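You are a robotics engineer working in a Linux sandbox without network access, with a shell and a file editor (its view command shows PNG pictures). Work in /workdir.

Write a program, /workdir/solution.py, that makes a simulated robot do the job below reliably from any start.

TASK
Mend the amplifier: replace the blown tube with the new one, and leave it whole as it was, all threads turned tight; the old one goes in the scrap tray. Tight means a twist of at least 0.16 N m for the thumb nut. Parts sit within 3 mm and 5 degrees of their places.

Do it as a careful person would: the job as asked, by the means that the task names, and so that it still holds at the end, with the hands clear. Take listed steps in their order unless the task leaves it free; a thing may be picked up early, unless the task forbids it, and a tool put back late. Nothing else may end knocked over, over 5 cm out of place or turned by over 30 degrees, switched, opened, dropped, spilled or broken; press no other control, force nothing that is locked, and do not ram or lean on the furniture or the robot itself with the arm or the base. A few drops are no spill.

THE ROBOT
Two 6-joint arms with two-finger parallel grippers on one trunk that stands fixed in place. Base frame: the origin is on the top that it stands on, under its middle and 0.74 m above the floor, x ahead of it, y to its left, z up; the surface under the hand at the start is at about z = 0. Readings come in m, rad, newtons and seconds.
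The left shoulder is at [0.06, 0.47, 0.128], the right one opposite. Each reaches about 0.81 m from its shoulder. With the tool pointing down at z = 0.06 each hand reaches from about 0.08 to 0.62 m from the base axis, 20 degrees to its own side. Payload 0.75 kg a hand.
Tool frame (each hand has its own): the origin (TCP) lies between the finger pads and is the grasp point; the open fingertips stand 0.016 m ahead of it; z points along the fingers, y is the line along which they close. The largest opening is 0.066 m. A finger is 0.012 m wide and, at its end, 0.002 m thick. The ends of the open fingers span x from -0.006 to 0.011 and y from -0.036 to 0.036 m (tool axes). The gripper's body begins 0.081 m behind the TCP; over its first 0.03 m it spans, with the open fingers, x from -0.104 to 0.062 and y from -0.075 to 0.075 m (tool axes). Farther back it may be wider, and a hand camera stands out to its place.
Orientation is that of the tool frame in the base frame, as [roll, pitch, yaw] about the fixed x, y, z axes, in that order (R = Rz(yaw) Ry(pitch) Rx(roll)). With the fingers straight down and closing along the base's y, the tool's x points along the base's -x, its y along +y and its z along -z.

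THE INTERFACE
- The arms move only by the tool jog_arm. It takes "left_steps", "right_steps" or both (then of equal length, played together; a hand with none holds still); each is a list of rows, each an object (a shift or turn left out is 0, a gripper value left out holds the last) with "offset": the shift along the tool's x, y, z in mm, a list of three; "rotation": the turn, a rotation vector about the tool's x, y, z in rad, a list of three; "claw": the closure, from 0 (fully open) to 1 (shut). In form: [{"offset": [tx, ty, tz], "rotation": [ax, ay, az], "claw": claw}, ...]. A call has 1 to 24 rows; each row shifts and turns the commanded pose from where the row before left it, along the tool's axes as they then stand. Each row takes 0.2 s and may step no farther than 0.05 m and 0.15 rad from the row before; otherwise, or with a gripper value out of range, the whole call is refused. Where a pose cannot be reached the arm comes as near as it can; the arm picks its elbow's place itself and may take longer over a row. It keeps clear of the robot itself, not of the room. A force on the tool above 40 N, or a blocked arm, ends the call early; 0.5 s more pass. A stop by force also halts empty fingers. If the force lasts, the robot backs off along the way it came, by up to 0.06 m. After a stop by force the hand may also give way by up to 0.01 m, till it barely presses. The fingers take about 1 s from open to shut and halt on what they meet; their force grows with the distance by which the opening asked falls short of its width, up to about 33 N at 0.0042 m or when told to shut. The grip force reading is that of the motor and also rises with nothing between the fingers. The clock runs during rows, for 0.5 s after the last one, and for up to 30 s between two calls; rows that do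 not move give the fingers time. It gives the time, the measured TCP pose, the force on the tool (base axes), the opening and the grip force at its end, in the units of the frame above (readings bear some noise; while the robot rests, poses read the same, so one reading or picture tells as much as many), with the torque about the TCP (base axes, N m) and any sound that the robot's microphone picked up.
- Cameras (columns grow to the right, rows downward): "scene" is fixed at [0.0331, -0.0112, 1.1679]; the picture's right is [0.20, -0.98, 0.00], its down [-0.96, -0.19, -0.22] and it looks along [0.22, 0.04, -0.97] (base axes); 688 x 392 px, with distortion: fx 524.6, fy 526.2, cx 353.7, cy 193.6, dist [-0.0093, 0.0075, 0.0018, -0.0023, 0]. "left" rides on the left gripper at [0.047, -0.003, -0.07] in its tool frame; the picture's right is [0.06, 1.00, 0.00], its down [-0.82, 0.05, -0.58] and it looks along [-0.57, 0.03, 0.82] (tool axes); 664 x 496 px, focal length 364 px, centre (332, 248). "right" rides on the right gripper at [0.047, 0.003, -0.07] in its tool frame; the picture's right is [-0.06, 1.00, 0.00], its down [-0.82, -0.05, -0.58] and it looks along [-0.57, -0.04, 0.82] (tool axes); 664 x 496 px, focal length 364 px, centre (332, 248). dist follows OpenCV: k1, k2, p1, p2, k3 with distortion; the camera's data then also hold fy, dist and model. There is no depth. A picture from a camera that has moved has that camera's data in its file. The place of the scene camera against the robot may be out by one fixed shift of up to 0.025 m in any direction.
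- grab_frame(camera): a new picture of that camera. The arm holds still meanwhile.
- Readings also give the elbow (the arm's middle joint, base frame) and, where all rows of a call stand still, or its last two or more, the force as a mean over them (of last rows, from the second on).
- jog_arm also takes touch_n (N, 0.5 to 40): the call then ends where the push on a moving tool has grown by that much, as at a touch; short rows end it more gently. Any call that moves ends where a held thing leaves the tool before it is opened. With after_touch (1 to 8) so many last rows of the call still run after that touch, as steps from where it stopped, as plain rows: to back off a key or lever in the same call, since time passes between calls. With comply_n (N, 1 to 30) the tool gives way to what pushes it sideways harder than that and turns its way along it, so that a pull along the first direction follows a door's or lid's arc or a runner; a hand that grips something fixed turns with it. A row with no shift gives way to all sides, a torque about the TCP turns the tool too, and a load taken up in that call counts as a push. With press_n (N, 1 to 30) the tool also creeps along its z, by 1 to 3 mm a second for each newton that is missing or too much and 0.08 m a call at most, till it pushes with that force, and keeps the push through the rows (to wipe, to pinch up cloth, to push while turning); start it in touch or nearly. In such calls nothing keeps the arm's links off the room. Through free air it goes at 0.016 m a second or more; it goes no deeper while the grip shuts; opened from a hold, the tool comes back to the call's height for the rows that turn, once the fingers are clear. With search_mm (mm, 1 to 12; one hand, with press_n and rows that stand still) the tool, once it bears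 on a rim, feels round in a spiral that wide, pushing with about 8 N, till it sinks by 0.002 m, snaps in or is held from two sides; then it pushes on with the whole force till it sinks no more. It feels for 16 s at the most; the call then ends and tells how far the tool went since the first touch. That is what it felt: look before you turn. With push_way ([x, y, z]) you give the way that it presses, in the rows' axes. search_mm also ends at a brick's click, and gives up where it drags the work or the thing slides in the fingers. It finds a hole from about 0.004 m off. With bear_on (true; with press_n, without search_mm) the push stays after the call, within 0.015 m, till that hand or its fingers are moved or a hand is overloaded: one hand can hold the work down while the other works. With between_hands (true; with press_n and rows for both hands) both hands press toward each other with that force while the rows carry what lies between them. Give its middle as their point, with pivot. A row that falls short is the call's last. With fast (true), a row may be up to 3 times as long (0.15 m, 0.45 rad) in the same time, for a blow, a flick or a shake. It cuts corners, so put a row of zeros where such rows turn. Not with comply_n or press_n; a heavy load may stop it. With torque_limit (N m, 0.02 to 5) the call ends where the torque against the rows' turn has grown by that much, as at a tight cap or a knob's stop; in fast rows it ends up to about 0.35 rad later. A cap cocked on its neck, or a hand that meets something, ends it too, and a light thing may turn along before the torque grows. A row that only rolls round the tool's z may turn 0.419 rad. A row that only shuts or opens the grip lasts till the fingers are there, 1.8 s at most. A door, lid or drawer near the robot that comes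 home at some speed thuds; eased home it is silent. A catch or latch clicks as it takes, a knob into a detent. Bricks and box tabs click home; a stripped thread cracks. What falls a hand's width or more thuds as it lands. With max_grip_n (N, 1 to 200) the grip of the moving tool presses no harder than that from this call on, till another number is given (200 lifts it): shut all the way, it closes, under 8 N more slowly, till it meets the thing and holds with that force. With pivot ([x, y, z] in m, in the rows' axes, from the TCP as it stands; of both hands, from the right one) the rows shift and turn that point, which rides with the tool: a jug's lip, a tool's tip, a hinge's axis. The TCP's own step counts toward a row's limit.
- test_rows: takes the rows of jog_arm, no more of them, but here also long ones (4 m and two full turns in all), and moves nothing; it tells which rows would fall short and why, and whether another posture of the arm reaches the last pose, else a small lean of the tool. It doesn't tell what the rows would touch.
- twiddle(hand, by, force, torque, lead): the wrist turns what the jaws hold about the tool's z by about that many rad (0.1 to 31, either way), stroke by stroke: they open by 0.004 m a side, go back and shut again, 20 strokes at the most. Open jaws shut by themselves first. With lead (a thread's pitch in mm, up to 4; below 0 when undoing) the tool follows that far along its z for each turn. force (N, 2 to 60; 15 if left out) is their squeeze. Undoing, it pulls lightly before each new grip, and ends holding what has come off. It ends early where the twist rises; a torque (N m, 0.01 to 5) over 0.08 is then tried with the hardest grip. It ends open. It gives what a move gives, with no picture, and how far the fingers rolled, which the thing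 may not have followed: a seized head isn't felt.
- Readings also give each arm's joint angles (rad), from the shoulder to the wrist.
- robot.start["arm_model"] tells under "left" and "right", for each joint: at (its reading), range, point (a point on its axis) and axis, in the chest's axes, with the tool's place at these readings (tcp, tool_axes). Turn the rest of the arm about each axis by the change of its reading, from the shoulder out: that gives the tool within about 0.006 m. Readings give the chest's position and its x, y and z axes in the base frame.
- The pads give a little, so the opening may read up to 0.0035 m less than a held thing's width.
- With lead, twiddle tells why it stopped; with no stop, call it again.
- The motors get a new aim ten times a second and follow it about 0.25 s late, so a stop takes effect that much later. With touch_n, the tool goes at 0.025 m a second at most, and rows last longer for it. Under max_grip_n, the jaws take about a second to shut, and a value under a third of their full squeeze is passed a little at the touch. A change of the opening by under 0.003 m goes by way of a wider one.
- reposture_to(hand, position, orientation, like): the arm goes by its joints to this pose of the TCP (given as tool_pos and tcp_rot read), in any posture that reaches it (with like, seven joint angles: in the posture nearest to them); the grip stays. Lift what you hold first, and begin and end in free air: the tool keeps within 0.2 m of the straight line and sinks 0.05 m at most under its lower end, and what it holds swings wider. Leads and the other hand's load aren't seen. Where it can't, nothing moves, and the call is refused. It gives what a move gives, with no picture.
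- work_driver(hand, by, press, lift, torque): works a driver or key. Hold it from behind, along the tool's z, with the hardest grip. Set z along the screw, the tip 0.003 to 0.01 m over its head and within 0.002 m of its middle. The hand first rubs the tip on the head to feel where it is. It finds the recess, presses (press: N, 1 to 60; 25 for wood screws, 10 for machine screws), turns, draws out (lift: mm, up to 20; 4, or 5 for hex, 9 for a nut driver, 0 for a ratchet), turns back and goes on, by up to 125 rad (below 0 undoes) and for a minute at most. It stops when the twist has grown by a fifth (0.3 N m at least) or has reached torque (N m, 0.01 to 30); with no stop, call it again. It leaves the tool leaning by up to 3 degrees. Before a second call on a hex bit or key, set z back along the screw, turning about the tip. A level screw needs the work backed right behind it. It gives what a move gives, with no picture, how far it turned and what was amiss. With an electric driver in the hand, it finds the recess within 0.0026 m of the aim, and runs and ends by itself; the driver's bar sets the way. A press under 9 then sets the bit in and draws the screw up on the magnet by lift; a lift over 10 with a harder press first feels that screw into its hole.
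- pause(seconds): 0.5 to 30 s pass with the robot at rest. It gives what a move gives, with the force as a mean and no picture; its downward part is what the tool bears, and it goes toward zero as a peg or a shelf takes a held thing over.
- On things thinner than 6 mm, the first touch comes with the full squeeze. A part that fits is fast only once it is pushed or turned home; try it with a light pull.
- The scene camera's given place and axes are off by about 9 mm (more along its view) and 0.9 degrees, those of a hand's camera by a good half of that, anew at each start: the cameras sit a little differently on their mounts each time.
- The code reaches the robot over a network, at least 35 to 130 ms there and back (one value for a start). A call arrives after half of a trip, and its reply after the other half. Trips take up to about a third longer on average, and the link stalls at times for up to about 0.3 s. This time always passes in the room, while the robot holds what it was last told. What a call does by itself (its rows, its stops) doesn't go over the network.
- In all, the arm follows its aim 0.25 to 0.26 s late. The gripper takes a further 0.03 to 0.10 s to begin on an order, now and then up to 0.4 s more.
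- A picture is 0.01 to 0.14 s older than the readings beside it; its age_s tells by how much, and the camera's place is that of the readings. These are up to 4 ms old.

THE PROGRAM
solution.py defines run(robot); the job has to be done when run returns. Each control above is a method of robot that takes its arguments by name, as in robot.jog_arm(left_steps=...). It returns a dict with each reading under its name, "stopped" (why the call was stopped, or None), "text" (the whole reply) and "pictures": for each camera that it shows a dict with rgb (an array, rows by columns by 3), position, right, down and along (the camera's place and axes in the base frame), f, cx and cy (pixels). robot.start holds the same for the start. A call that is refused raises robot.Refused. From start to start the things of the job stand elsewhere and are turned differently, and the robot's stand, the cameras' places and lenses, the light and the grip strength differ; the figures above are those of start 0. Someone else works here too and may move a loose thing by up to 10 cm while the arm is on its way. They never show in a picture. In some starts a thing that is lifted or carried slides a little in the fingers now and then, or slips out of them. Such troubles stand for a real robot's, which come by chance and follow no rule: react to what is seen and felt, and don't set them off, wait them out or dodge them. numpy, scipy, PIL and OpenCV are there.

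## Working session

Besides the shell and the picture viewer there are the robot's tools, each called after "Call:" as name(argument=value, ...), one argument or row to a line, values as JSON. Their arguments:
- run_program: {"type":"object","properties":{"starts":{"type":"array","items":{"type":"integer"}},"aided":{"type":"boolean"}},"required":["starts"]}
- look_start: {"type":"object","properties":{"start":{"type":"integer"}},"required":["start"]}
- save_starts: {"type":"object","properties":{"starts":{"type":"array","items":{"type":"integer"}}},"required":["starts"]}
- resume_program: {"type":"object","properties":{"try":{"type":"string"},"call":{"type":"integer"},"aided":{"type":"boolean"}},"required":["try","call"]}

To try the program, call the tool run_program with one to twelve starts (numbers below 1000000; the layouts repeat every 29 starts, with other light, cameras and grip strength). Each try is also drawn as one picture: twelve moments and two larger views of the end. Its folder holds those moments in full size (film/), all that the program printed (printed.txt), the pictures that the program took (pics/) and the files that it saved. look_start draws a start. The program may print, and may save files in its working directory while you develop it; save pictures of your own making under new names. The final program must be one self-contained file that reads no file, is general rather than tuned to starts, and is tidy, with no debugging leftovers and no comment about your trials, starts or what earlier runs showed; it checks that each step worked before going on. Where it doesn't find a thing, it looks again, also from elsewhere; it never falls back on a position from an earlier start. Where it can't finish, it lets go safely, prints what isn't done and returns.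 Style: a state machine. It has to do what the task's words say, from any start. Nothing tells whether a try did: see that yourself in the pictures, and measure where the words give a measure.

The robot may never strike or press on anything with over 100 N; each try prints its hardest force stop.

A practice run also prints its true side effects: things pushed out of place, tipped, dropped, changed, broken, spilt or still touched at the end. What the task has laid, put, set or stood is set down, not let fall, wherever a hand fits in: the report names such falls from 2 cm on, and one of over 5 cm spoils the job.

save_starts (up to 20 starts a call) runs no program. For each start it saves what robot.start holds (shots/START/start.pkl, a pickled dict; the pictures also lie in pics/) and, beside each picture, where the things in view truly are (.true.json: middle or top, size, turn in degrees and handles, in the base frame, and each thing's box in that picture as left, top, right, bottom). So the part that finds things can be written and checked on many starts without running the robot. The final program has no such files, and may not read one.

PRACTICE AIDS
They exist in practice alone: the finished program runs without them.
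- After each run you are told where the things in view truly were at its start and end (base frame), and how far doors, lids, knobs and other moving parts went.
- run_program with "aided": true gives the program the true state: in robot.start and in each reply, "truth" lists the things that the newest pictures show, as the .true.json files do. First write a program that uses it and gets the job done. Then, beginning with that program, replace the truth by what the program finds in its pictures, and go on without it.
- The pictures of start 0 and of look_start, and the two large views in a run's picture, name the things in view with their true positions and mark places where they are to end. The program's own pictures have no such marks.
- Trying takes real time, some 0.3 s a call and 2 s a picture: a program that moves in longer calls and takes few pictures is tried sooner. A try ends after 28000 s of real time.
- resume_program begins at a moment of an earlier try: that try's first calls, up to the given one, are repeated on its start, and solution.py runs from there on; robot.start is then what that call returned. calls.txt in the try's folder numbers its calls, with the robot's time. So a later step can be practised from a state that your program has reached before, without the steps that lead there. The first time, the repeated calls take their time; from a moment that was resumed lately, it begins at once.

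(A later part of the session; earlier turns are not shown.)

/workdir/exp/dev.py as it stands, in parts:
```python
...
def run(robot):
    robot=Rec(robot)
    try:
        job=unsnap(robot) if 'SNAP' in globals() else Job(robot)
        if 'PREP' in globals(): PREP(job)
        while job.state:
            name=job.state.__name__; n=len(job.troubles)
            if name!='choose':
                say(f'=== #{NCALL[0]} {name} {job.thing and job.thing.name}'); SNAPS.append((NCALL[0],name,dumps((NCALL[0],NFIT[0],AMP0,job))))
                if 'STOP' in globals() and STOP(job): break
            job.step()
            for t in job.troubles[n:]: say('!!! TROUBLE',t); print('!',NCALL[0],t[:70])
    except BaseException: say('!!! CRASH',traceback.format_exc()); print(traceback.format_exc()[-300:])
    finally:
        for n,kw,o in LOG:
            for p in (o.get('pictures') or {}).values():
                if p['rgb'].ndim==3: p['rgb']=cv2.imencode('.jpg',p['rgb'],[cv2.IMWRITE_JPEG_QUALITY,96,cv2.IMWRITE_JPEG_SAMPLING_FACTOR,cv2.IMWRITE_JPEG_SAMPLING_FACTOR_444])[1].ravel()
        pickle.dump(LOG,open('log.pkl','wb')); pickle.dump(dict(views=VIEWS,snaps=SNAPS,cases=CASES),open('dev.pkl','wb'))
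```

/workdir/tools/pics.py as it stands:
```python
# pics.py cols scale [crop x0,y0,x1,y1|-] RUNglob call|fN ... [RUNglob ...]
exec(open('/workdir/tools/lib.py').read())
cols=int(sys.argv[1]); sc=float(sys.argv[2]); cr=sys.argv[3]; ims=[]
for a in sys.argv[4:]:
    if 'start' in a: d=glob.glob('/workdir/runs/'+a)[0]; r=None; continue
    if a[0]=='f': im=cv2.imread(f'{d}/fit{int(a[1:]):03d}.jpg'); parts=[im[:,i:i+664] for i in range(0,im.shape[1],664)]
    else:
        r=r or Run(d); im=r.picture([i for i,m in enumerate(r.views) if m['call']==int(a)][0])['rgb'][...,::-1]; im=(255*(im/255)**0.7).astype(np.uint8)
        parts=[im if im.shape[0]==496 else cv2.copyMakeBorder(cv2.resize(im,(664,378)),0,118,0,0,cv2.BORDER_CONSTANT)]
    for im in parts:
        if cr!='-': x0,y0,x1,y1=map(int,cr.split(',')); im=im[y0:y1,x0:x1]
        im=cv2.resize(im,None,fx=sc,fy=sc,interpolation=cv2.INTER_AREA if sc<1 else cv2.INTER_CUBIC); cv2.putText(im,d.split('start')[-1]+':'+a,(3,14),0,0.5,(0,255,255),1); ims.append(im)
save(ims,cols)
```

Call:
run_program(
  starts=[3,4,5,7,8,9,10,13,18,27],
  aided=true,
)

```text
start 3: the program ran to its end; ended at 793 s after 418 calls; force stops 0; side effects: none; picture: runs/021_start3/film.png
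truly, at the start (base frame, m): tube cage middle [0.197, -0.13, 0.123], turned -90.0 degrees; rectifier tube middle [0.197, -0.186, 0.102], turned -90.0 degrees; new tube middle [0.069, -0.143, 0.043], turned -70.0 degrees; thumb nut middle [0.197, -0.004, 0.068], turned -90.0 degrees; thumb nut middle [0.197, -0.256, 0.068], turned -90.0 degrees; blown tube middle [0.197, -0.13, 0.102], turned -90.0 degrees; scrap tray inside top [0.292, 0.105, 0.004], turned -90.0 degrees; tuner nut middle [0.276, 0.455, 0.012], turned 90.0 degrees; tuner nut middle [0.276, 0.495, 0.012], turned 90.0 degrees; tuner washer middle [0.238, 0.455, 0.016], turned 90.0 degrees; tuner washer middle [0.238, 0.495, 0.016], turned 90.0 degrees; bass neck middle [0.367, 0.516, 0.016], turned -90.0 degrees; peg board middle [0.257, 0.515, 0.01], turned -90.0 degrees; bass neck leaflet middle [0.541, 0.51, 0.133], turned -90.0 degrees; tube amplifier middle [0.231, -0.13, 0.062], turned -90.0 degrees; bass tuner middle [0.265, 0.637, 0.027], turned -90.0 degrees
truly, at the end (base frame, m): tube cage middle [0.198, -0.13, 0.123], turned -90.0 degrees; rectifier tube middle [0.197, -0.186, 0.102], turned -90.0 degrees; new tube middle [0.197, -0.13, 0.102], turned -90.0 degrees; thumb nut middle [0.197, -0.004, 0.067], turned -121.0 degrees; thumb nut middle [0.197, -0.256, 0.067], turned -108.0 degrees; blown tube middle [0.296, 0.11, 0.02], turned -90.0 degrees; scrap tray inside top [0.292, 0.105, 0.004], turned -90.0 degrees; tuner washer middle [0.238, 0.455, 0.016], turned 90.0 degrees; tuner washer middle [0.238, 0.495, 0.016], turned 90.0 degrees; tuner nut middle [0.276, 0.455, 0.012], turned 90.0 degrees; tuner nut middle [0.276, 0.495, 0.012], turned 90.0 degrees; peg board middle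 [0.257, 0.515, 0.01], turned -90.0 degrees; bass neck middle [0.367, 0.516, 0.016], turned -90.0 degrees; bass tuner middle [0.265, 0.637, 0.027], turned -90.0 degrees; bass tuner middle [0.265, 0.691, 0.027], turned -90.0 degrees; silver pole piece middle [0.235, -0.716, 0.017], turned 90.0 degrees
The amplifier is mended and the blown tube is in the scrap tray.

start 4: the program ran to its end; ended at 547 s after 298 calls; force stops 0; side effects: none; picture: runs/021_start4/film.png
truly, at the start (base frame, m): tube cage middle [0.247, -0.08, 0.123], turned -90.0 degrees; rectifier tube middle [0.247, -0.136, 0.102], turned -90.0 degrees; new tube middle [0.091, 0.033, 0.016], turned -6.0 degrees; thumb nut middle [0.247, 0.046, 0.068], turned -90.0 degrees; thumb nut middle [0.247, -0.206, 0.068], turned -90.0 degrees; blown tube middle [0.247, -0.08, 0.102], turned -90.0 degrees; scrap tray inside top [0.342, 0.155, 0.004], turned -90.0 degrees; tube amplifier middle [0.281, -0.08, 0.062], turned -90.0 degrees; scrap tray middle [0.342, 0.155, 0.016], turned -90.0 degrees; tube rest middle [0.11, 0.133, 0.01], turned -96.0 degrees; amplifier leaflet middle [0.53, -0.051, 0.133], turned -88.0 degrees
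truly, at the end (base frame, m): tube cage middle [0.131, -0.234, 0.065], turned -60.0 degrees; rectifier tube middle [0.247, -0.136, 0.102], turned -90.0 degrees; new tube middle [0.091, 0.033, 0.016], turned -6.0 degrees; thumb nut middle [0.286, 0.041, 0.066], turned -69.0 degrees; thumb nut middle [0.287, -0.207, 0.066], turned -67.0 degrees; blown tube middle [0.326, 0.172, 0.02], turned -77.0 degrees; scrap tray inside top [0.342, 0.155, 0.004], turned -90.0 degrees; gold pole piece middle [0.249, -0.666, 0.017], turned 90.0 degrees; silver pole piece middle [0.285, -0.666, 0.017], turned 90.0 degrees; bass neck middle [0.417, 0.566, 0.016], turned -90.0 degrees; pole holder middle [0.267, -0.73, 0.007], turned -90.0 degrees; cream bobbin middle [0.372, -0.74, 0.007], turned -90.0 degrees; bass neck leaflet middle [0.591, 0.56, 0.133], turned -90.0 degrees; scrap tray middle [0.342, 0.155, 0.016], turned -90.0 degrees; black bobbin middle [0.432, -0.74, 0.007], turned -90.0 degrees
! 160 the hand cannot get into the scrap tray
! 165 the hand cannot get into the scrap tray
! 169 the hand cannot get into the scrap tray
! 173 the hand cannot get into the scrap tray
! 177 the hand cannot get into the scrap tray
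! 180 the hand cannot get into the scrap tray
! 183 the hand cannot get into the scrap tray
! 186 the hand cannot get into the scrap tray
! 189 the hand cannot get into the scrap tray
! 192 the hand cannot get into the scrap tray
! 195 the hand cannot get into the scrap tray
! 198 the hand cannot get into the scrap tray
! 201 the hand cannot get into the scrap tray
! 204 the hand cannot get into the scrap tray
Stopped because the step scrap keeps failing.
Not done: fitting the new tube.
Not done: fitting the cage.
Not done: fitting the right thumb nut.
Not done: fitting the left thumb nut.
! 298 the step scrap keeps failing

start 5: the program ran to its end; ended at 289 s after 167 calls; force stops 0; side effects: none; picture: runs/021_start5/film.png
truly, at the start (base frame, m): tube cage middle [0.297, -0.23, 0.123], turned -90.0 degrees; rectifier tube middle [0.297, -0.286, 0.102], turned -90.0 degrees; new tube middle [0.031, -0.108, 0.043], turned 119.0 degrees; thumb nut middle [0.297, -0.104, 0.068], turned -90.0 degrees; thumb nut middle [0.297, -0.356, 0.068], turned -90.0 degrees; blown tube middle [0.297, -0.23, 0.102], turned -90.0 degrees; scrap tray inside top [0.392, 0.005, 0.004], turned -90.0 degrees; tube amplifier middle [0.331, -0.23, 0.062], turned -90.0 degrees; tuner washer middle [0.338, 0.395, 0.016], turned 90.0 degrees; bass tuner middle [0.365, 0.537, 0.027], turned -90.0 degrees; peg board middle [0.357, 0.415, 0.01], turned -90.0 degrees; tuner nut middle [0.376, 0.395, 0.012], turned 90.0 degrees; tuner washer middle [0.338, 0.355, 0.016], turned 90.0 degrees; bass tuner middle [0.365, 0.591, 0.027], turned -90.0 degrees; tuner nut middle [0.376, 0.355, 0.012], turned 90.0 degrees; bass neck middle [0.467, 0.416, 0.016], turned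 -90.0 degrees
truly, at the end (base frame, m): tube cage middle [0.297, -0.23, 0.123], turned -90.0 degrees; rectifier tube middle [0.297, -0.286, 0.102], turned -90.0 degrees; new tube middle [0.031, -0.108, 0.043], turned 119.0 degrees; thumb nut middle [0.296, -0.128, 0.074], turned 13.0 degrees; thumb nut middle [0.297, -0.356, 0.068], turned -90.0 degrees; blown tube middle [0.297, -0.23, 0.102], turned -90.0 degrees; scrap tray inside top [0.392, 0.005, 0.004], turned -90.0 degrees; tuner washer middle [0.338, 0.395, 0.016], turned 90.0 degrees; bass tuner middle [0.365, 0.537, 0.027], turned -90.0 degrees; tuner washer middle [0.338, 0.355, 0.016], turned 90.0 degrees; peg board middle [0.357, 0.415, 0.01], turned -90.0 degrees; tuner nut middle [0.376, 0.395, 0.012], turned 90.0 degrees; bass tuner middle [0.365, 0.591, 0.027], turned -90.0 degrees; tuner nut middle [0.376, 0.355, 0.012], turned 90.0 degrees; bass tuner middle [0.365, 0.645, 0.027], turned -90.0 degrees; tube amplifier middle [0.331, -0.23, 0.062], turned -90.0 degrees
! 57 there is no free place for the left thumb nut
! 61 there is no free place for the left thumb nut
! 65 there is no free place for the left thumb nut
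! 69 there is no free place for the left thumb nut
! 72 there is no free place for the left thumb nut
! 75 there is no free place for the left thumb nut
! 78 there is no free place for the left thumb nut
! 81 there is no free place for the left thumb nut
! 84 there is no free place for the left thumb nut
! 87 there is no free place for the left thumb nut
! 90 there is no free place for the left thumb nut
! 93 there is no free place for the left thumb nut
! 96 there is no free place for the left thumb nut
! 99 there is no free place for the left thumb nut
Stopped because the step set_aside keeps failing.
Not done: taking off the right thumb nut.
Not done: taking off the cage.
Not done: scrapping the blown tube.
Not done: fitting the new tube.
Not done: fitting the left thumb nut.
! 167 the step set_aside keeps failing

start 7: the program ran to its end; ended at 849 s after 456 calls; force stops 0; side effects: none; picture: runs/021_start7/film.png
truly, at the start (base frame, m): tube cage middle [0.247, -0.13, 0.123], turned -90.0 degrees; new tube middle [0.299, 0.203, 0.043], turned -5.0 degrees; thumb nut middle [0.247, -0.004, 0.068], turned -90.0 degrees; thumb nut middle [0.247, -0.256, 0.068], turned -90.0 degrees; blown tube middle [0.247, -0.13, 0.102], turned -90.0 degrees; scrap tray inside top [0.342, 0.105, 0.004], turned -90.0 degrees; tube amplifier middle [0.281, -0.13, 0.062], turned -90.0 degrees; tuner washer middle [0.288, 0.455, 0.016], turned 90.0 degrees; tuner washer middle [0.288, 0.495, 0.016], turned 90.0 degrees; tuner nut middle [0.326, 0.455, 0.012], turned 90.0 degrees; tuner nut middle [0.326, 0.495, 0.012], turned 90.0 degrees; peg board middle [0.307, 0.515, 0.01], turned -90.0 degrees; bass neck middle [0.417, 0.516, 0.016],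 turned -90.0 degrees; bass tuner middle [0.315, 0.637, 0.027], turned -90.0 degrees; amplifier leaflet middle [0.536, -0.081, 0.133], turned -87.0 degrees; bass neck leaflet middle [0.591, 0.51, 0.133], turned -90.0 degrees
truly, at the end (base frame, m): tube cage middle [0.246, -0.13, 0.123], turned -90.0 degrees; rectifier tube middle [0.247, -0.186, 0.102], turned -90.0 degrees; new tube middle [0.247, -0.13, 0.102], turned -90.0 degrees; thumb nut middle [0.247, -0.004, 0.067], turned -76.0 degrees; thumb nut middle [0.247, -0.256, 0.067], turned -111.0 degrees; blown tube middle [0.341, 0.097, 0.019], turned -89.0 degrees; scrap tray inside top [0.342, 0.105, 0.004], turned -90.0 degrees; tuner washer middle [0.288, 0.455, 0.016], turned 90.0 degrees; tuner washer middle [0.288, 0.495, 0.016], turned 90.0 degrees; tuner nut middle [0.326, 0.455, 0.012], turned 90.0 degrees; tuner nut middle [0.326, 0.495, 0.012], turned 90.0 degrees; peg board middle [0.307, 0.515, 0.01], turned -90.0 degrees; bass tuner middle [0.315, 0.637, 0.027], turned -90.0 degrees; bass neck middle [0.417, 0.516, 0.016], turned -90.0 degrees; gold pole piece middle [0.249, -0.716, 0.017], turned 90.0 degrees; silver pole piece middle [0.285, -0.716, 0.017], turned 90.0 degrees
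The amplifier is mended and the blown tube is in the scrap tray.

start 8: the program ran to its end; ended at 688 s after 357 calls; force stops 0; side effects: none; picture: runs/021_start8/film.png
truly, at the start (base frame, m): tube cage middle [0.247, -0.08, 0.123], turned -90.0 degrees; new tube middle [0.178, 0.004, 0.039], turned -54.0 degrees; thumb nut middle [0.247, 0.046, 0.068], turned -90.0 degrees; thumb nut middle [0.247, -0.206, 0.068], turned -90.0 degrees; scrap tray inside top [0.342, 0.155, 0.004], turned -90.0 degrees; tube amplifier middle [0.281, -0.08, 0.062], turned -90.0 degrees; tuner washer middle [0.288, 0.505, 0.016], turned 90.0 degrees; tuner nut middle [0.326, 0.505, 0.012], turned 90.0 degrees; tuner washer middle [0.288, 0.545, 0.016], turned 90.0 degrees; tuner nut middle [0.326, 0.545, 0.012], turned 90.0 degrees; peg board middle [0.307, 0.565, 0.01], turned -90.0 degrees; bass neck middle [0.417, 0.566, 0.016], turned -90.0 degrees; amplifier leaflet middle [0.53, -0.137, 0.133], turned -83.0 degrees; tube rest middle [0.122, 0.031, 0.01], turned -99.0 degrees; bass neck leaflet middle [0.591, 0.56, 0.133], turned -90.0 degrees; bass tuner middle [0.315, 0.687, 0.027], turned -90.0 degrees
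truly, at the end (base frame, m): tube cage middle [0.129, -0.233, 0.065], turned -60.0 degrees; rectifier tube middle [0.247, -0.136, 0.102], turned -90.0 degrees; new tube middle [0.126, -0.133, 0.016], turned -110.0 degrees; thumb nut middle [0.286, 0.044, 0.066], turned -69.0 degrees; thumb nut middle [0.287, -0.205, 0.066], turned -67.0 degrees; blown tube middle [0.325, 0.143, 0.02], turned -61.0 degrees; scrap tray inside top [0.342, 0.155, 0.004], turned -90.0 degrees; tuner washer middle [0.288, 0.505, 0.016], turned 90.0 degrees; tuner washer middle [0.288, 0.545, 0.016], turned 90.0 degrees; tuner nut middle [0.326, 0.505, 0.012], turned 90.0 degrees; tuner nut middle [0.326, 0.545, 0.012], turned 90.0 degrees; peg board middle [0.307, 0.565, 0.01], turned -90.0 degrees; gold pole piece middle [0.249, -0.666, 0.017], turned 90.0 degrees; silver pole piece middle [0.285, -0.666, 0.017], turned 90.0 degrees; bass neck middle [0.417, 0.566, 0.016], turned -90.0 degrees; pole holder middle [0.267, -0.73, 0.007], turned -90.0 degrees
! 216 no hand can get at the new tube
! 227 no hand can get at the new tube
! 238 no hand can get at the new tube
! 249 no hand can get at the new tube
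! 260 no hand can get at the new tube
! 271 no hand can get at the new tube
! 282 no hand can get at the new tube
! 293 no hand can get at the new tube
! 304 no hand can get at the new tube
! 315 no hand can get at the new tube
! 326 no hand can get at the new tube
! 337 no hand can get at the new tube
! 348 no hand can get at the new tube
Stopped because the step find keeps failing.
Not done: fitting the new tube.
Not done: fitting the cage.
Not done: fitting the right thumb nut.
Not done: fitting the left thumb nut.
! 357 the step find keeps failing

start 9: the program ran to its end; ended at 878 s after 466 calls; force stops 0; side effects: none; picture: runs/021_start9/film.png
truly, at the start (base frame, m): tube cage middle [0.147, -0.08, 0.123], turned -90.0 degrees; rectifier tube middle [0.147, -0.136, 0.102], turned -90.0 degrees; new tube middle [0.137, 0.238, 0.043], turned -156.0 degrees; thumb nut middle [0.147, 0.046, 0.068], turned -90.0 degrees; thumb nut middle [0.147, -0.206, 0.068], turned -90.0 degrees; blown tube middle [0.147, -0.08, 0.102], turned -90.0 degrees; scrap tray inside top [0.242, 0.155, 0.004], turned -90.0 degrees; amplifier leaflet middle [0.443, -0.205, 0.133], turned -101.0 degrees; bass neck leaflet middle [0.49, 0.56, 0.133], turned -90.0 degrees; tube amplifier middle [0.181, -0.08, 0.062], turned -90.0 degrees; tuner nut middle [0.226, 0.505, 0.012], turned 90.0 degrees; tuner nut middle [0.226, 0.545, 0.012], turned 90.0 degrees; tuner washer middle [0.188, 0.505, 0.016], turned 90.0 degrees; bass neck middle [0.317, 0.566, 0.016], turned -90.0 degrees; tuner washer middle [0.188, 0.545, 0.016], turned 90.0 degrees; peg board middle [0.207, 0.565, 0.01], turned -90.0 degrees
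truly, at the end (base frame, m): tube cage middle [0.147, -0.081, 0.123], turned -90.0 degrees; rectifier tube middle [0.147, -0.136, 0.102], turned -90.0 degrees; new tube middle [0.147, -0.08, 0.102], turned -91.0 degrees; thumb nut middle [0.147, 0.046, 0.067], turned -155.0 degrees; thumb nut middle [0.147, -0.206, 0.067], turned -108.0 degrees; blown tube middle [0.244, 0.158, 0.02], turned -73.0 degrees; scrap tray inside top [0.242, 0.155, 0.004], turned -90.0 degrees; tuner washer middle [0.188, 0.505, 0.016], turned 90.0 degrees; tuner nut middle [0.226, 0.505, 0.012], turned 90.0 degrees; tuner washer middle [0.188, 0.545, 0.016], turned 90.0 degrees; tuner nut middle [0.226, 0.545, 0.012], turned 90.0 degrees; peg board middle [0.207, 0.565, 0.01], turned -90.0 degrees; bass neck middle [0.317, 0.566, 0.016], turned -90.0 degrees; silver pole piece middle [0.185, -0.666, 0.017], turned 90.0 degrees; gold pole piece middle [0.149, -0.666, 0.017], turned 90.0 degrees; bass neck leaflet middle [0.49, 0.56, 0.133], turned -90.0 degrees
The amplifier is mended and the blown tube is in the scrap tray.

start 10: the program ran to its end; ended at 657 s after 362 calls; force stops 0; side effects: none; picture: runs/021_start10/film.png
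truly, at the start (base frame, m): tube cage middle [0.147, -0.08, 0.123], turned -90.0 degrees; rectifier tube middle [0.147, -0.136, 0.102], turned -90.0 degrees; new tube middle [0.021, 0.188, 0.043], turned 137.0 degrees; thumb nut middle [0.147, 0.046, 0.068], turned -90.0 degrees; thumb nut middle [0.147, -0.206, 0.068], turned -90.0 degrees; blown tube middle [0.147, -0.08, 0.102], turned -90.0 degrees; scrap tray inside top [0.242, 0.155, 0.004], turned -90.0 degrees; amplifier leaflet middle [0.465, -0.177, 0.133], turned -87.0 degrees; bass neck leaflet middle [0.491, 0.56, 0.133], turned -90.0 degrees; tube amplifier middle [0.181, -0.08, 0.062], turned -90.0 degrees; tuner nut middle [0.226, 0.505, 0.012], turned 90.0 degrees; tuner nut middle [0.226, 0.545, 0.012], turned 90.0 degrees; tuner washer middle [0.188, 0.505, 0.016], turned 90.0 degrees; bass neck middle [0.317, 0.566, 0.016], turned -90.0 degrees; tuner washer middle [0.188, 0.545, 0.016], turned 90.0 degrees; peg board middle [0.207, 0.565, 0.01], turned -90.0 degrees
truly, at the end (base frame, m): tube cage middle [-0.03, -0.241, 0.065], turned -119.0 degrees; rectifier tube middle [0.147, -0.136, 0.102], turned -90.0 degrees; new tube middle [-0.105, 0.102, 0.016], turned 163.0 degrees; thumb nut middle [0.188, 0.041, 0.066], turned -68.0 degrees; thumb nut middle [0.184, -0.204, 0.066], turned -69.0 degrees; blown tube middle [0.236, 0.151, 0.02], turned -73.0 degrees; scrap tray inside top [0.242, 0.155, 0.004], turned -90.0 degrees; tuner washer middle [0.188, 0.505, 0.016], turned 90.0 degrees; tuner nut middle [0.226, 0.505, 0.012], turned 90.0 degrees; tuner washer middle [0.188, 0.545, 0.016], turned 90.0 degrees; tuner nut middle [0.226, 0.545, 0.012], turned 90.0 degrees; peg board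 middle [0.207, 0.565, 0.01], turned -90.0 degrees; bass neck middle [0.317, 0.566, 0.016], turned -90.0 degrees; bass neck leaflet middle [0.491, 0.56, 0.133], turned -90.0 degrees; silver pole piece middle [0.185, -0.666, 0.017], turned 90.0 degrees; gold pole piece middle [0.149, -0.666, 0.017], turned 90.0 degrees
! 206 the hand does not get down to the new tube
! 217 the hand does not get down to the new tube
! 229 the hand does not get down to the new tube
! 241 the hand does not get down to the new tube
! 253 the hand does not get down to the new tube
! 265 the hand does not get down to the new tube
! 277 the hand does not get down to the new tube
! 289 the hand does not get down to the new tube
! 301 the hand does not get down to the new tube
! 313 the hand does not get down to the new tube
! 325 the hand does not get down to the new tube
Stopped because the step pick keeps failing.
Not done: fitting the new tube.
Not done: fitting the cage.
Not done: fitting the right thumb nut.
Not done: fitting the left thumb nut.
! 362 the step pick keeps failing

start 13: the program ran to its end; ended at 843 s after 436 calls; force stops 0; side effects: none; picture: runs/021_start13/film.png
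truly, at the start (base frame, m): tube cage middle [0.147, -0.18, 0.123], turned -90.0 degrees; rectifier tube middle [0.147, -0.236, 0.102], turned -90.0 degrees; new tube middle [0.119, 0.187, 0.043], turned -25.0 degrees; thumb nut middle [0.147, -0.054, 0.068], turned -90.0 degrees; thumb nut middle [0.147, -0.306, 0.068], turned -90.0 degrees; blown tube middle [0.147, -0.18, 0.102], turned -90.0 degrees; scrap tray inside top [0.242, 0.055, 0.004], turned -90.0 degrees; bass neck leaflet middle [0.491, 0.46, 0.133], turned -90.0 degrees; bass neck middle [0.317, 0.466, 0.016], turned -90.0 degrees; tuner nut middle [0.226, 0.445, 0.012], turned 90.0 degrees; tuner nut middle [0.226, 0.405, 0.012], turned 90.0 degrees; tuner washer middle [0.188, 0.445, 0.016], turned 90.0 degrees; peg board middle [0.207, 0.465, 0.01], turned -90.0 degrees; tuner washer middle [0.188, 0.405, 0.016], turned 90.0 degrees; bass tuner middle [0.215, 0.587, 0.027], turned -90.0 degrees; tube amplifier middle [0.181, -0.18, 0.062], turned -90.0 degrees
truly, at the end (base frame, m): tube cage middle [0.148, -0.179, 0.123], turned -90.0 degrees; rectifier tube middle [0.147, -0.236, 0.102], turned -90.0 degrees; new tube middle [0.147, -0.18, 0.102], turned -90.0 degrees; thumb nut middle [0.147, -0.054, 0.067], turned -128.0 degrees; thumb nut middle [0.147, -0.306, 0.067], turned -110.0 degrees; blown tube middle [0.241, 0.045, 0.019], turned -88.0 degrees; scrap tray inside top [0.242, 0.055, 0.004], turned -90.0 degrees; tuner washer middle [0.188, 0.445, 0.016], turned 90.0 degrees; tuner nut middle [0.226, 0.445, 0.012], turned 90.0 degrees; tuner washer middle [0.188, 0.405, 0.016], turned 90.0 degrees; peg board middle [0.207, 0.465, 0.01], turned -90.0 degrees; tuner nut middle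 [0.226, 0.405, 0.012], turned 90.0 degrees; bass neck middle [0.317, 0.466, 0.016], turned -90.0 degrees; bass tuner middle [0.215, 0.587, 0.027], turned -90.0 degrees; bass tuner middle [0.215, 0.641, 0.027], turned -90.0 degrees; bass neck leaflet middle [0.491, 0.46, 0.133], turned -90.0 degrees
The amplifier is mended and the blown tube is in the scrap tray.

start 18: the program ran to its end; ended at 681 s after 339 calls; force stops 0; side effects: none; picture: runs/021_start18/film.png
truly, at the start (base frame, m): tube cage middle [0.147, -0.08, 0.123], turned -90.0 degrees; new tube middle [0.096, 0.257, 0.015], turned 176.0 degrees; thumb nut middle [0.147, 0.046, 0.068], turned -90.0 degrees; thumb nut middle [0.147, -0.206, 0.068], turned -90.0 degrees; blown tube middle [0.147, -0.08, 0.102], turned -90.0 degrees; scrap tray inside top [0.242, 0.155, 0.004], turned -90.0 degrees; amplifier leaflet middle [0.442, -0.183, 0.133], turned -87.0 degrees; tube amplifier middle [0.181, -0.08, 0.062], turned -90.0 degrees; scrap tray middle [0.242, 0.155, 0.016], turned -90.0 degrees; tube rest middle [0.064, 0.165, 0.01], turned -100.0 degrees
truly, at the end (base frame, m): tube cage middle [-0.028, -0.185, 0.065], turned -60.0 degrees; rectifier tube middle [0.147, -0.136, 0.102], turned -90.0 degrees; new tube middle [0.096, 0.257, 0.015], turned 176.0 degrees; thumb nut middle [0.186, 0.048, 0.066], turned -69.0 degrees; thumb nut middle [0.186, -0.205, 0.066], turned -83.0 degrees; blown tube middle [0.246, 0.151, 0.02], turned -75.0 degrees; scrap tray inside top [0.242, 0.155, 0.004], turned -90.0 degrees; silver pole piece middle [0.185, -0.666, 0.017], turned 90.0 degrees; tuner washer middle [0.188, 0.505, 0.016], turned 90.0 degrees; tuner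 nut middle [0.226, 0.505, 0.012], turned 90.0 degrees; tuner washer middle [0.188, 0.545, 0.016], turned 90.0 degrees; tuner nut middle [0.226, 0.545, 0.012], turned 90.0 degrees; peg board middle [0.207, 0.565, 0.01], turned -90.0 degrees; bass neck middle [0.317, 0.566, 0.016], turned -90.0 degrees; bass neck leaflet middle [0.49, 0.56, 0.133], turned -90.0 degrees; pole holder middle [0.167, -0.73, 0.007], turned -90.0 degrees
! 185 the hand does not get down to the new tube
! 197 the hand does not get down to the new tube
! 201 no hand can get at the new tube
! 220 the hand does not get down to the new tube
! 224 no hand can get at the new tube
! 244 the hand does not get down to the new tube
! 256 the hand does not get down to the new tube
! 268 the hand does not get down to the new tube
! 272 no hand can get at the new tube
! 289 the hand does not get down to the new tube
! 293 no hand can get at the new tube
! 310 the hand does not get down to the new tube
! 314 no hand can get at the new tube
! 331 the hand does not get down to the new tube
Stopped because the step pick keeps failing.
Not done: fitting the new tube.
Not done: fitting the cage.
Not done: fitting the right thumb nut.
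Not done: fitting the left thumb nut.
! 339 the step pick keeps failing

start 27: the program ran to its end; ended at 574 s after 322 calls; force stops 0; side effects: none; picture: runs/021_start27/film.png
truly, at the start (base frame, m): tube cage middle [0.247, -0.08, 0.123], turned -90.0 degrees; rectifier tube middle [0.247, -0.136, 0.102], turned -90.0 degrees; new tube middle [0.112, 0.212, 0.016], turned 154.0 degrees; thumb nut middle [0.247, 0.046, 0.068], turned -90.0 degrees; thumb nut middle [0.247, -0.206, 0.068], turned -90.0 degrees; blown tube middle [0.247, -0.08, 0.102], turned -90.0 degrees; scrap tray inside top [0.342, 0.155, 0.004], turned -90.0 degrees; tube amplifier middle [0.281, -0.08, 0.062], turned -90.0 degrees; tuner washer middle [0.288, 0.505, 0.016], turned 90.0 degrees; tuner nut middle [0.326, 0.505, 0.012], turned 90.0 degrees; tuner washer middle [0.288, 0.545, 0.016], turned 90.0 degrees; tuner nut middle [0.326, 0.545, 0.012], turned 90.0 degrees; peg board middle [0.307, 0.565, 0.01], turned -90.0 degrees; bass neck middle [0.417, 0.566, 0.016], turned -90.0 degrees; amplifier leaflet middle [0.563, -0.121, 0.133], turned -94.0 degrees; bass neck leaflet middle [0.59, 0.56, 0.133], turned -90.0 degrees
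truly, at the end (base frame, m): tube cage middle [0.078, -0.099, 0.065], turned -120.0 degrees; rectifier tube middle [0.247, -0.136, 0.102], turned -90.0 degrees; new tube middle [0.09, 0.212, 0.015], turned 149.0 degrees; thumb nut middle [0.282, 0.044, 0.066], turned -68.0 degrees; thumb nut middle [0.284, -0.204, 0.066], turned -69.0 degrees; blown tube middle [0.342, 0.164, 0.02], turned -73.0 degrees; scrap tray inside top [0.342, 0.155, 0.004], turned -90.0 degrees; tuner washer middle [0.288, 0.505, 0.016], turned 90.0 degrees; tuner washer middle [0.288, 0.545, 0.016], turned 90.0 degrees; tuner nut middle [0.326, 0.505, 0.012], turned 90.0 degrees; tuner nut middle [0.326, 0.545, 0.012], turned 90.0 degrees; peg board middle [0.307, 0.565, 0.01], turned -90.0 degrees; gold pole piece middle [0.249, -0.666, 0.017], turned 90.0 degrees; silver pole piece middle [0.285, -0.666, 0.017], turned 90.0 degrees; bass neck middle [0.417, 0.566, 0.016], turned -90.0 degrees; bass tuner middle [0.315, 0.687, 0.027], turned -90.0 degrees
! 182 there is no free place for the new tube
! 186 there is no free place for the new tube
! 190 there is no free place for the new tube
! 194 there is no free place for the new tube
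! 198 there is no free place for the new tube
! 202 there is no free place for the new tube
! 205 there is no free place for the new tube
! 208 there is no free place for the new tube
! 211 there is no free place for the new tube
! 214 there is no free place for the new tube
! 217 there is no free place for the new tube
! 220 there is no free place for the new tube
! 223 there is no free place for the new tube
! 226 there is no free place for the new tube
Stopped because the step set_aside keeps failing.
Not done: fitting the new tube.
Not done: fitting the cage.
Not done: fitting the right thumb nut.
Not done: fitting the left thumb nut.
! 322 the step set_aside keeps failing
```

```bash
cd /workdir; sed -i "s/; print('!',NCALL\[0\],t\[:70\])//" exp/dev.py; for s in 3 7 9 13; do tools/states 021_start$s | sed 's/| align.*//; s/.*pick.c \([0-9]*:set_aside.c\)/\1/'; done; export W=170; for s in 8 10 18 27 4; do echo "--- $s"; tools/seg 021_start$s 0 220 | grep 'new tube\|TROU' | head -16; done
```

```text
128:set_aside.c 141:pick.b 152:scrap.b 172:find.n 177:pick.n 187:plug_in.n 221:pick.c 231:fit_cage.c 259:pick.r 271:start.r 285:wind.r+ 302:tighten.r 338:pick.l 349:start.l 365:wind.l+ 383:tighten.l 417:finish.l 
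130:set_aside.c 144:pick.b 154:scrap.b 177:find.n 184:pick.n 195:set_aside.n 210:pick.n 223:plug_in.n 249:pick.c 258:fit_cage.c 286:pick.r 297:start.r 316:wind.r+ 336:tighten.r 377:pick.l 389:start.l 405:wind.l+ 425:tighten.l 455:finish.l 
122:set_aside.c 135:pick.b 144:scrap.b 163:find.n 167:pick.n 176:set_aside.n 188:pick.n 202:plug_in.n++ 253:pick.c 266:fit_cage.c 295:pick.r 306:start.r 322:wind.r+ 342:tighten.r 380:pick.l 394:start.l 409:wind.l+ 428:tighten.l 464:finish.l 
121:set_aside.c 134:pick.b 145:scrap.b 169:find.n 176:pick.n 185:set_aside.n 198:pick.n 211:plug_in.n 232:pick.c 241:fit_cage.c 267:pick.r 279:start.r 295:wind.r+ 312:tighten.r 351:pick.l 362:start.l 382:wind.l+ 399:tighten.l 435:finish.l 
--- 8
#21   locate new tube: ok f24 0.60/0.38 n61 of6 [-91.9 87.4 2.7][0.2 27.1] yaw 0.0 d0.0mm 0.0deg unmarked TRUE-est[249.9 -83.3 -2.9] yaw 36 tilt 33
#149   locate new tube: ok f70 0.70/0.60 n37 of1 [-91.5 84.7 2.7][1.2 27.6] yaw -0.6 d2.8mm 1.1deg unmarked TRUE-est[2.2 -2.8 -3.6] yaw 28 tilt 35
=== #171 find new tube
#174   locate new tube: ok f78 0.47/0.36 n22 of1 [-90.2 84.6 2.2][7.3 26.6] yaw 30.4 d1.4mm 33.0deg TRUE-est[1.6 1.8 -3.2] yaw 28 tilt 35
#178   locate new tube: ok f80 0.52/0.34 n45 of1 [-92.1 84.8 0.9][3.8 29.0] yaw 34.0 d2.3mm 4.9deg TRUE-est[1.8 -1.0 -1.3] yaw 28 tilt 35
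=== #178 pick new tube
#183   locate new tube: ok f82 0.52/0.39 n33 of1 [-91.7 85.3 0.9][4.5 27.6] yaw 35.4 d0.7mm 2.3deg TRUE-est[2.4 -1.0 -1.8] yaw 28 tilt 35
#192   gauge new tube: ok f84 0.61/0.47 n48 of1 [-91.7 85.0 20.5][4.7 28.1] yaw 35.6 d0.9mm 1.2deg TRUE-est[2.0 -0.6 -1.1] yaw 28 tilt 35
=== #192 set_aside new tube
#198   gauge new tube: ok f92 0.66/0.47 n52 of1 [-102.8 18.9 8.5][-0.3 0.7] yaw 44.4 d0.3mm 1.0deg TRUE-est[2.3 -0.1 -1.5] yaw 42 tilt 6
#206   locate new tube: FAIL f94 0.00/0.00 n0 of1 
=== #206 find new tube
#211   locate new tube: ok f97 0.59/0.44 n22 of7 [-163.4 -39.4 16.4][29.4 86.6] yaw -70.8 d89.4mm 136.9deg TRUE-est[0.7 0.5 0.7] yaw -20 tilt 92
#216   locate new tube: ok f104 0.45/0.37 n40 of1 [-166.1 -37.6 16.5][30.1 83.1] yaw -70.7 d3.3mm 3.5deg TRUE-est[3.7 -0.4 -1.7] yaw -20 tilt 92
=== #216 pick new tube
!!! TROUBLE no hand can get at the new tube
--- 10
#21   locate new tube: ok f24 0.76/0.59 n84 of6 [-124.4 265.9 -0.4][0.1 0.3] yaw 0.4 d0.0mm 0.0deg unmarked TRUE-est[145.1 -77.8 -0.6] yaw 227 tilt 0
#149   locate new tube: ok f74 0.68/0.45 n36 of1 [-124.4 265.4 -0.2][-0.2 0.3] yaw 0.5 d0.5mm 0.2deg unmarked TRUE-est[-1.9 2.5 -0.8] yaw 227 tilt 0
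=== #169 find new tube
#171   locate new tube: ok f82 0.73/0.52 n38 of1 [-127.8 266.5 0.4][0.1 -0.1] yaw -133.9 d3.6mm 134.4deg TRUE-est[1.9 1.6 -1.4] yaw 227 tilt 0
#173   locate new tube: ok f84 0.82/0.54 n83 of1 [-128.7 265.3 -0.3][-0.2 0.1] yaw -134.8 d1.6mm 1.0deg TRUE-est[2.6 2.5 -0.7] yaw 227 tilt 0
=== #173 pick new tube
#176   locate new tube: ok f86 0.69/0.47 n52 of1 [-127.6 265.8 0.2][0.1 0.3] yaw -133.8 d1.3mm 1.1deg TRUE-est[1.4 2.3 -1.2] yaw 227 tilt 0
#182   gauge new tube: ok f88 0.90/0.68 n76 of1 [-129.7 266.5 28.8][0.2 1.2] yaw -134.2 d1.4mm 1.1deg TRUE-est[1.8 1.6 -1.8] yaw 227 tilt 1
=== #182 set_aside new tube
#186   gauge new tube: ok f91 0.75/0.54 n64 of1 [-134.7 177.6 6.5][-0.1 0.3] yaw -179.1 d0.4mm 0.7deg TRUE-est[-0.6 2.3 -1.5] yaw 182 tilt 1
#194   locate new tube: ok f93 0.81/0.40 n60 of1 [-134.6 176.8 1.6][-0.2 0.3] yaw -179.4 d0.8mm 0.6deg TRUE-est[0.4 2.1 -2.6] yaw 181 tilt 0
=== #194 pick new tube
#201   locate new tube: ok f95 0.74/0.37 n56 of1 [-132.2 178.1 0.0][-0.3 0.3] yaw -178.1 d3.2mm 1.3deg TRUE-est[-2.1 0.6 -1.0] yaw 181 tilt 0
!!! TROUBLE the hand does not get down to the new tube
=== #206 recover new tube
=== #210 pick new tube
--- 18
#21   locate new tube: ok f24 0.74/0.59 n113 of6 [-54.6 293.3 15.2][-92.7 7.5] yaw -4.7 d0.0mm 0.0deg unmarked TRUE-est[147.0 -80.1 2.1] yaw 266 tilt 92
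#151   locate new tube: ok f70 0.88/0.67 n49 of1 [-54.0 293.3 15.2][-97.6 10.7] yaw -6.3 d0.5mm 5.4deg unmarked TRUE-est[-1.7 0.4 6.1] yaw 266 tilt 92
=== #171 find new tube
#173   locate new tube: ok f78 0.62/0.31 n46 of1 [-52.3 290.7 15.2][-95.7 1.2] yaw -0.2 d3.1mm 6.0deg unmarked TRUE-est[0.8 2.5 4.1] yaw 266 tilt 92
#175   locate new tube: ok f80 0.54/0.28 n67 of1 [-52.9 293.9 16.8][-92.5 8.6] yaw -6.2 d3.6mm 5.5deg unmarked TRUE-est[-2.2 -0.6 0.5] yaw 266 tilt 92
=== #175 pick new tube
#180   locate new tube: ok f82 0.64/0.35 n56 of1 [-52.9 293.9 17.1][-93.2 6.0] yaw -3.8 d0.4mm 1.9deg unmarked TRUE-est[-0.9 -0.7 0.4] yaw 266 tilt 92
!!! TROUBLE the hand does not get down to the new tube
=== #185 recover new tube
=== #189 pick new tube
#192   locate new tube: ok f85 0.62/0.53 n44 of1 [-53.2 294.3 16.3][-96.3 9.4] yaw -5.0 d0.9mm 4.0deg unmarked TRUE-est[-2.0 -0.8 3.8] yaw 266 tilt 92
!!! TROUBLE the hand does not get down to the new tube
=== #197 recover new tube
=== #201 pick new tube
!!! TROUBLE no hand can get at the new tube
=== #201 recover new tube
--- 27
#21   locate new tube: ok f24 0.84/0.74 n84 of6 [-155.5 251.5 17.2][-79.9 40.6] yaw 2.6 d0.0mm 0.0deg unmarked TRUE-est[247.6 -78.7 -1.5] yaw 244 tilt 92
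#147   locate new tube: ok f70 0.94/0.79 n51 of1 [-154.8 251.6 17.3][-82.2 40.4] yaw 3.1 d0.7mm 2.1deg unmarked TRUE-est[0.4 0.9 -0.1] yaw 244 tilt 92
=== #165 find new tube
#167   locate new tube: ok f78 0.48/0.32 n32 of1 [-157.6 249.8 16.7][-77.9 39.8] yaw 3.1 d3.4mm 4.3deg unmarked TRUE-est[2.5 3.1 -2.7] yaw 244 tilt 92
#169   locate new tube: ok f80 0.49/0.39 n64 of1 [-154.6 252.8 16.2][-85.3 38.6] yaw 6.0 d4.2mm 6.7deg unmarked TRUE-est[1.5 -0.8 2.6] yaw 244 tilt 92
=== #169 pick new tube
#173   locate new tube: ok f82 0.64/0.42 n54 of1 [-155.2 251.8 15.4][-86.0 44.2] yaw 3.7 d1.4mm 4.2deg unmarked TRUE-est[0.3 1.4 5.7] yaw 244 tilt 92
#181   gauge new tube: ok f84 0.46/0.35 n48 of1 [-158.8 253.9 37.4][-81.7 45.0] yaw 3.2 d2.7mm 2.9deg unmarked TRUE-est[-0.4 1.6 1.1] yaw 240 tilt 91
=== #181 set_aside new tube
!!! TROUBLE there is no free place for the new tube
=== #182 recover new tube
=== #185 set_aside new tube
!!! TROUBLE there is no free place for the new tube
=== #186 recover new tube
=== #189 set_aside new tube
!!! TROUBLE there is no free place for the new tube
--- 4
#21   locate new tube: ok f27 0.56/0.45 n22 of6 [-250.5 302.1 0.4][-0.0 0.2] yaw -0.6 d0.0mm 0.0deg unmarked TRUE-est[341.3 -269.1 -28.4] yaw 84 tilt 92
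#153   locate new tube: ok f72 0.47/0.54 n14 of1 [-248.8 300.6 0.7][0.0 0.1] yaw -0.6 d2.2mm 0.1deg unmarked TRUE-est[93.7 -187.6 -28.7] yaw 84 tilt 92
!!! TROUBLE the hand cannot get into the scrap tray
#165   locate new tube: FAIL f96 0.00/0.00 n0 of1 
!!! TROUBLE the hand cannot get into the scrap tray
#169   locate new tube: FAIL f106 0.00/0.00 n0 of1 
!!! TROUBLE the hand cannot get into the scrap tray
#173   locate new tube: FAIL f116 0.00/0.00 n0 of1 
!!! TROUBLE the hand cannot get into the scrap tray
#177   locate new tube: FAIL f126 0.00/0.00 n0 of1 
!!! TROUBLE the hand cannot get into the scrap tray
#180   locate new tube: FAIL f136 0.00/0.00 n0 of1 
!!! TROUBLE the hand cannot get into the scrap tray
#183   locate new tube: FAIL f146 0.00/0.00 n0 of1 
!!! TROUBLE the hand cannot get into the scrap tray
#186   locate new tube: FAIL f156 0.00/0.00 n0 of1 
```

```bash
cd /workdir; export W=330; tools/seg 021_start10 199 206; tools/seg 021_start18 178 185; tools/seg 021_start8 197 205 | cut -c1-120
```

```text
#199 t435 r 4 | [3.2 97.5 123.2][2.1 0.2] hd 165.5 F[0 -8 -3] Tz0.00 w35.7
#200 t436 r 1 | [3.1 98.4 123.8][2.5 0.3] hd 165.6 F[-0 3 1] Tz-0.02 w45.6
#201   f94 look/align 0.00 n0 chi0.0
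#201   locate new tube: ok f95 0.74/0.37 n56 of1 [-132.2 178.1 0.0][-0.3 0.3] yaw -178.1 d3.2mm 1.3deg TRUE-est[-2.1 0.6 -1.0] yaw 181 tilt 0
#202 t438 r 4 | [14.8 102.2 112.3][0.8 0.3] hd 166.4 F[1 -6 -0] Tz0.00 w45.6
#203 t439 r 3 | [11.7 100.0 98.8][-0.1 0.3] hd 166.7 F[-2 11 2] Tz0.02 w45.6
#204 t440 r 5 | [11.3 100.0 73.9][-0.2 0.4] hd 166.6 F[-1 8 -0] Tz-0.01 w45.6 right hand out of reach, approached as far as the arm can: row 3 (row 3: the arm would meet the robot's body; short by 0.007 m and 0.0 rad)
#205 t441 r 4 | [11.3 99.9 73.0][-0.2 0.4] hd 166.6 F[-1 10 0] Tz-0.01 w45.6 right hand out of reach, approached as far as the arm can: row 1 (row 1: the arm would meet the robot's body; short by 0.006 m and 0.0 rad)
#206 t442 r 3 | [11.3 99.9 73.0][-0.2 0.4] hd 166.6 F[-1 10 1] Tz0.00 w45.6 right hand out of reach, approached as far as the arm can: row 1 (row 1: the arm would meet the robot's body; short by 0.011 m and 0.017 rad)
!!! TROUBLE the hand does not get down to the new tube
=== #206 recover new tube
#178 t410 l 1 | [98.1 272.4 73.6][-32.3 3.2] hd 78.3 F[2 -1 1] Tz-0.03 w66.0
#179 t411 l 1 | [97.8 272.3 73.4][-32.3 3.1] hd 78.3 F[1 0 0] Tz-0.03 w46.0
#180   f81 look/align 0.00 n0 chi0.0
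#180   locate new tube: ok f82 0.64/0.35 n56 of1 [-52.9 293.9 17.1][-93.2 6.0] yaw -3.8 d0.4mm 1.9deg unmarked TRUE-est[-0.9 -0.7 0.4] yaw 266 tilt 92
#181 t412 l 5 | [97.8 272.3 73.4][-32.3 3.1] hd 78.3 F[1 0 0] Tz-0.04 w46.0 left hand out of reach, approached as far as the arm can: row 1 (row 1: the arm would meet the robot's body; short by 0.007 m and 0.017 rad)
#182 t413 l 3 | [98.0 272.2 73.5][-32.3 3.1] hd 78.3 F[-0 1 1] Tz-0.03 w46.0 left hand out of reach, approached as far as the arm can: row 1 (row 1: the arm would meet the robot's body; short by 0.011 m and 0.035 rad)
#183 t414 l 6 | [98.0 272.2 73.5][-32.3 3.1] hd 78.3 F[1 -0 1] Tz-0.01 w46.0 left hand out of reach, approached as far as the arm can: row 1 (row 1: the arm would meet the robot's body; short by 0.011 m and 0.017 rad)
#184 t415 l 4 | [98.1 272.0 73.7][-32.4 3.1] hd 78.2 F[0 0 2] Tz-0.08 w46.0 left hand out of reach, approached as far as the arm can: row 1 (row 1: the arm would meet the robot's body; short by 0.005 m and 0.017 rad)
#185 t416 l 4 | [98.1 272.3 73.1][-32.4 3.1] hd 78.2 F[1 -1 2] Tz-0.03 w46.0 left hand out of reach, approached as far as the arm can: row 1 (row 1: the arm would meet the robot's body; short by 0.007 m and 0.017 rad)
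!!! TROUBLE the hand does not get down to the new tube
=== #185 recover new tube
#197 t425 r 5 | [149.0 -60.0 73.9][-0.0 -15.7] hd 2.6 F[-0 -0 -0] Tz-0.01 w27.4
#198   f91 look/align 0.81 n56 chi0.4
#198   gauge new tube: ok f92 0.66/0.47 n52 of1 [-102.8 18.9 8.5][-0.3 0.7] yaw 44.4 d0.3mm 1.0deg TRUE-est[2.3 -0.1 -1.
#199 t427 r 4 | [150.5 -60.1 70.1][0.3 -16.3] hd 3.0 F[0 -1 -0] Tz0.03 w27.4
#200 t428 r 4 | [150.4 -61.4 66.5][0.0 -16.2] hd 3.0 F[0 -3 -0] Tz0.02 w27.4
#201 t430 r 4 | [150.5 -58.9 66.1][0.5 -16.5] hd 3.2 F[0 0 4] Tz-0.06 w27.4
#202 t431 r 4 | [150.4 -58.5 65.8][0.7 -16.7] hd 3.0 F[0 -1 8] Tz-0.06 w27.4
#203 t432 r 1 | [150.4 -58.5 65.8][0.7 -16.7] hd 3.0 F[1 2 3] Tz-0.03 w27.4
#204 t433 r 1 | [150.4 -58.5 65.8][0.7 -16.7] hd 3.0 F[0 0 1] Tz-0.02 w46.4
#205 t435 r 7 | [149.6 -61.2 112.0][0.6 -16.7] hd 3.2 F[-1 -0 -2] Tz0.02 w46.4
```

```bash
cd /workdir; grep -h "out of reach" runs/02[01]*/dev.txt | sed 's/F\[.*can://' | awk '{k=$3 $6 $7; k=substr($6,1,3) substr($7,1,2); if (!(k in s)) {s[k]=1; print}}' | cut -c1-190; python3 tools/pics.py 2 1 - 021_start18 189 180 021_start27 182 021_start5 57
```

```text
#204 t440 r jog 5 | [11.3 100.0 73.9][-0.2 0.4] hd 166.6  row 3 (row 3: the arm would meet the robot's body; short by 0.007 m and 0.0 rad)
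#177 t409 l jog 24 | [99.0 272.0 73.7][-32.5 3.2] hd 78.5  row 23 (row 23: the arm would meet the robot's body; short by 0.001 m and 0.122 rad)
```

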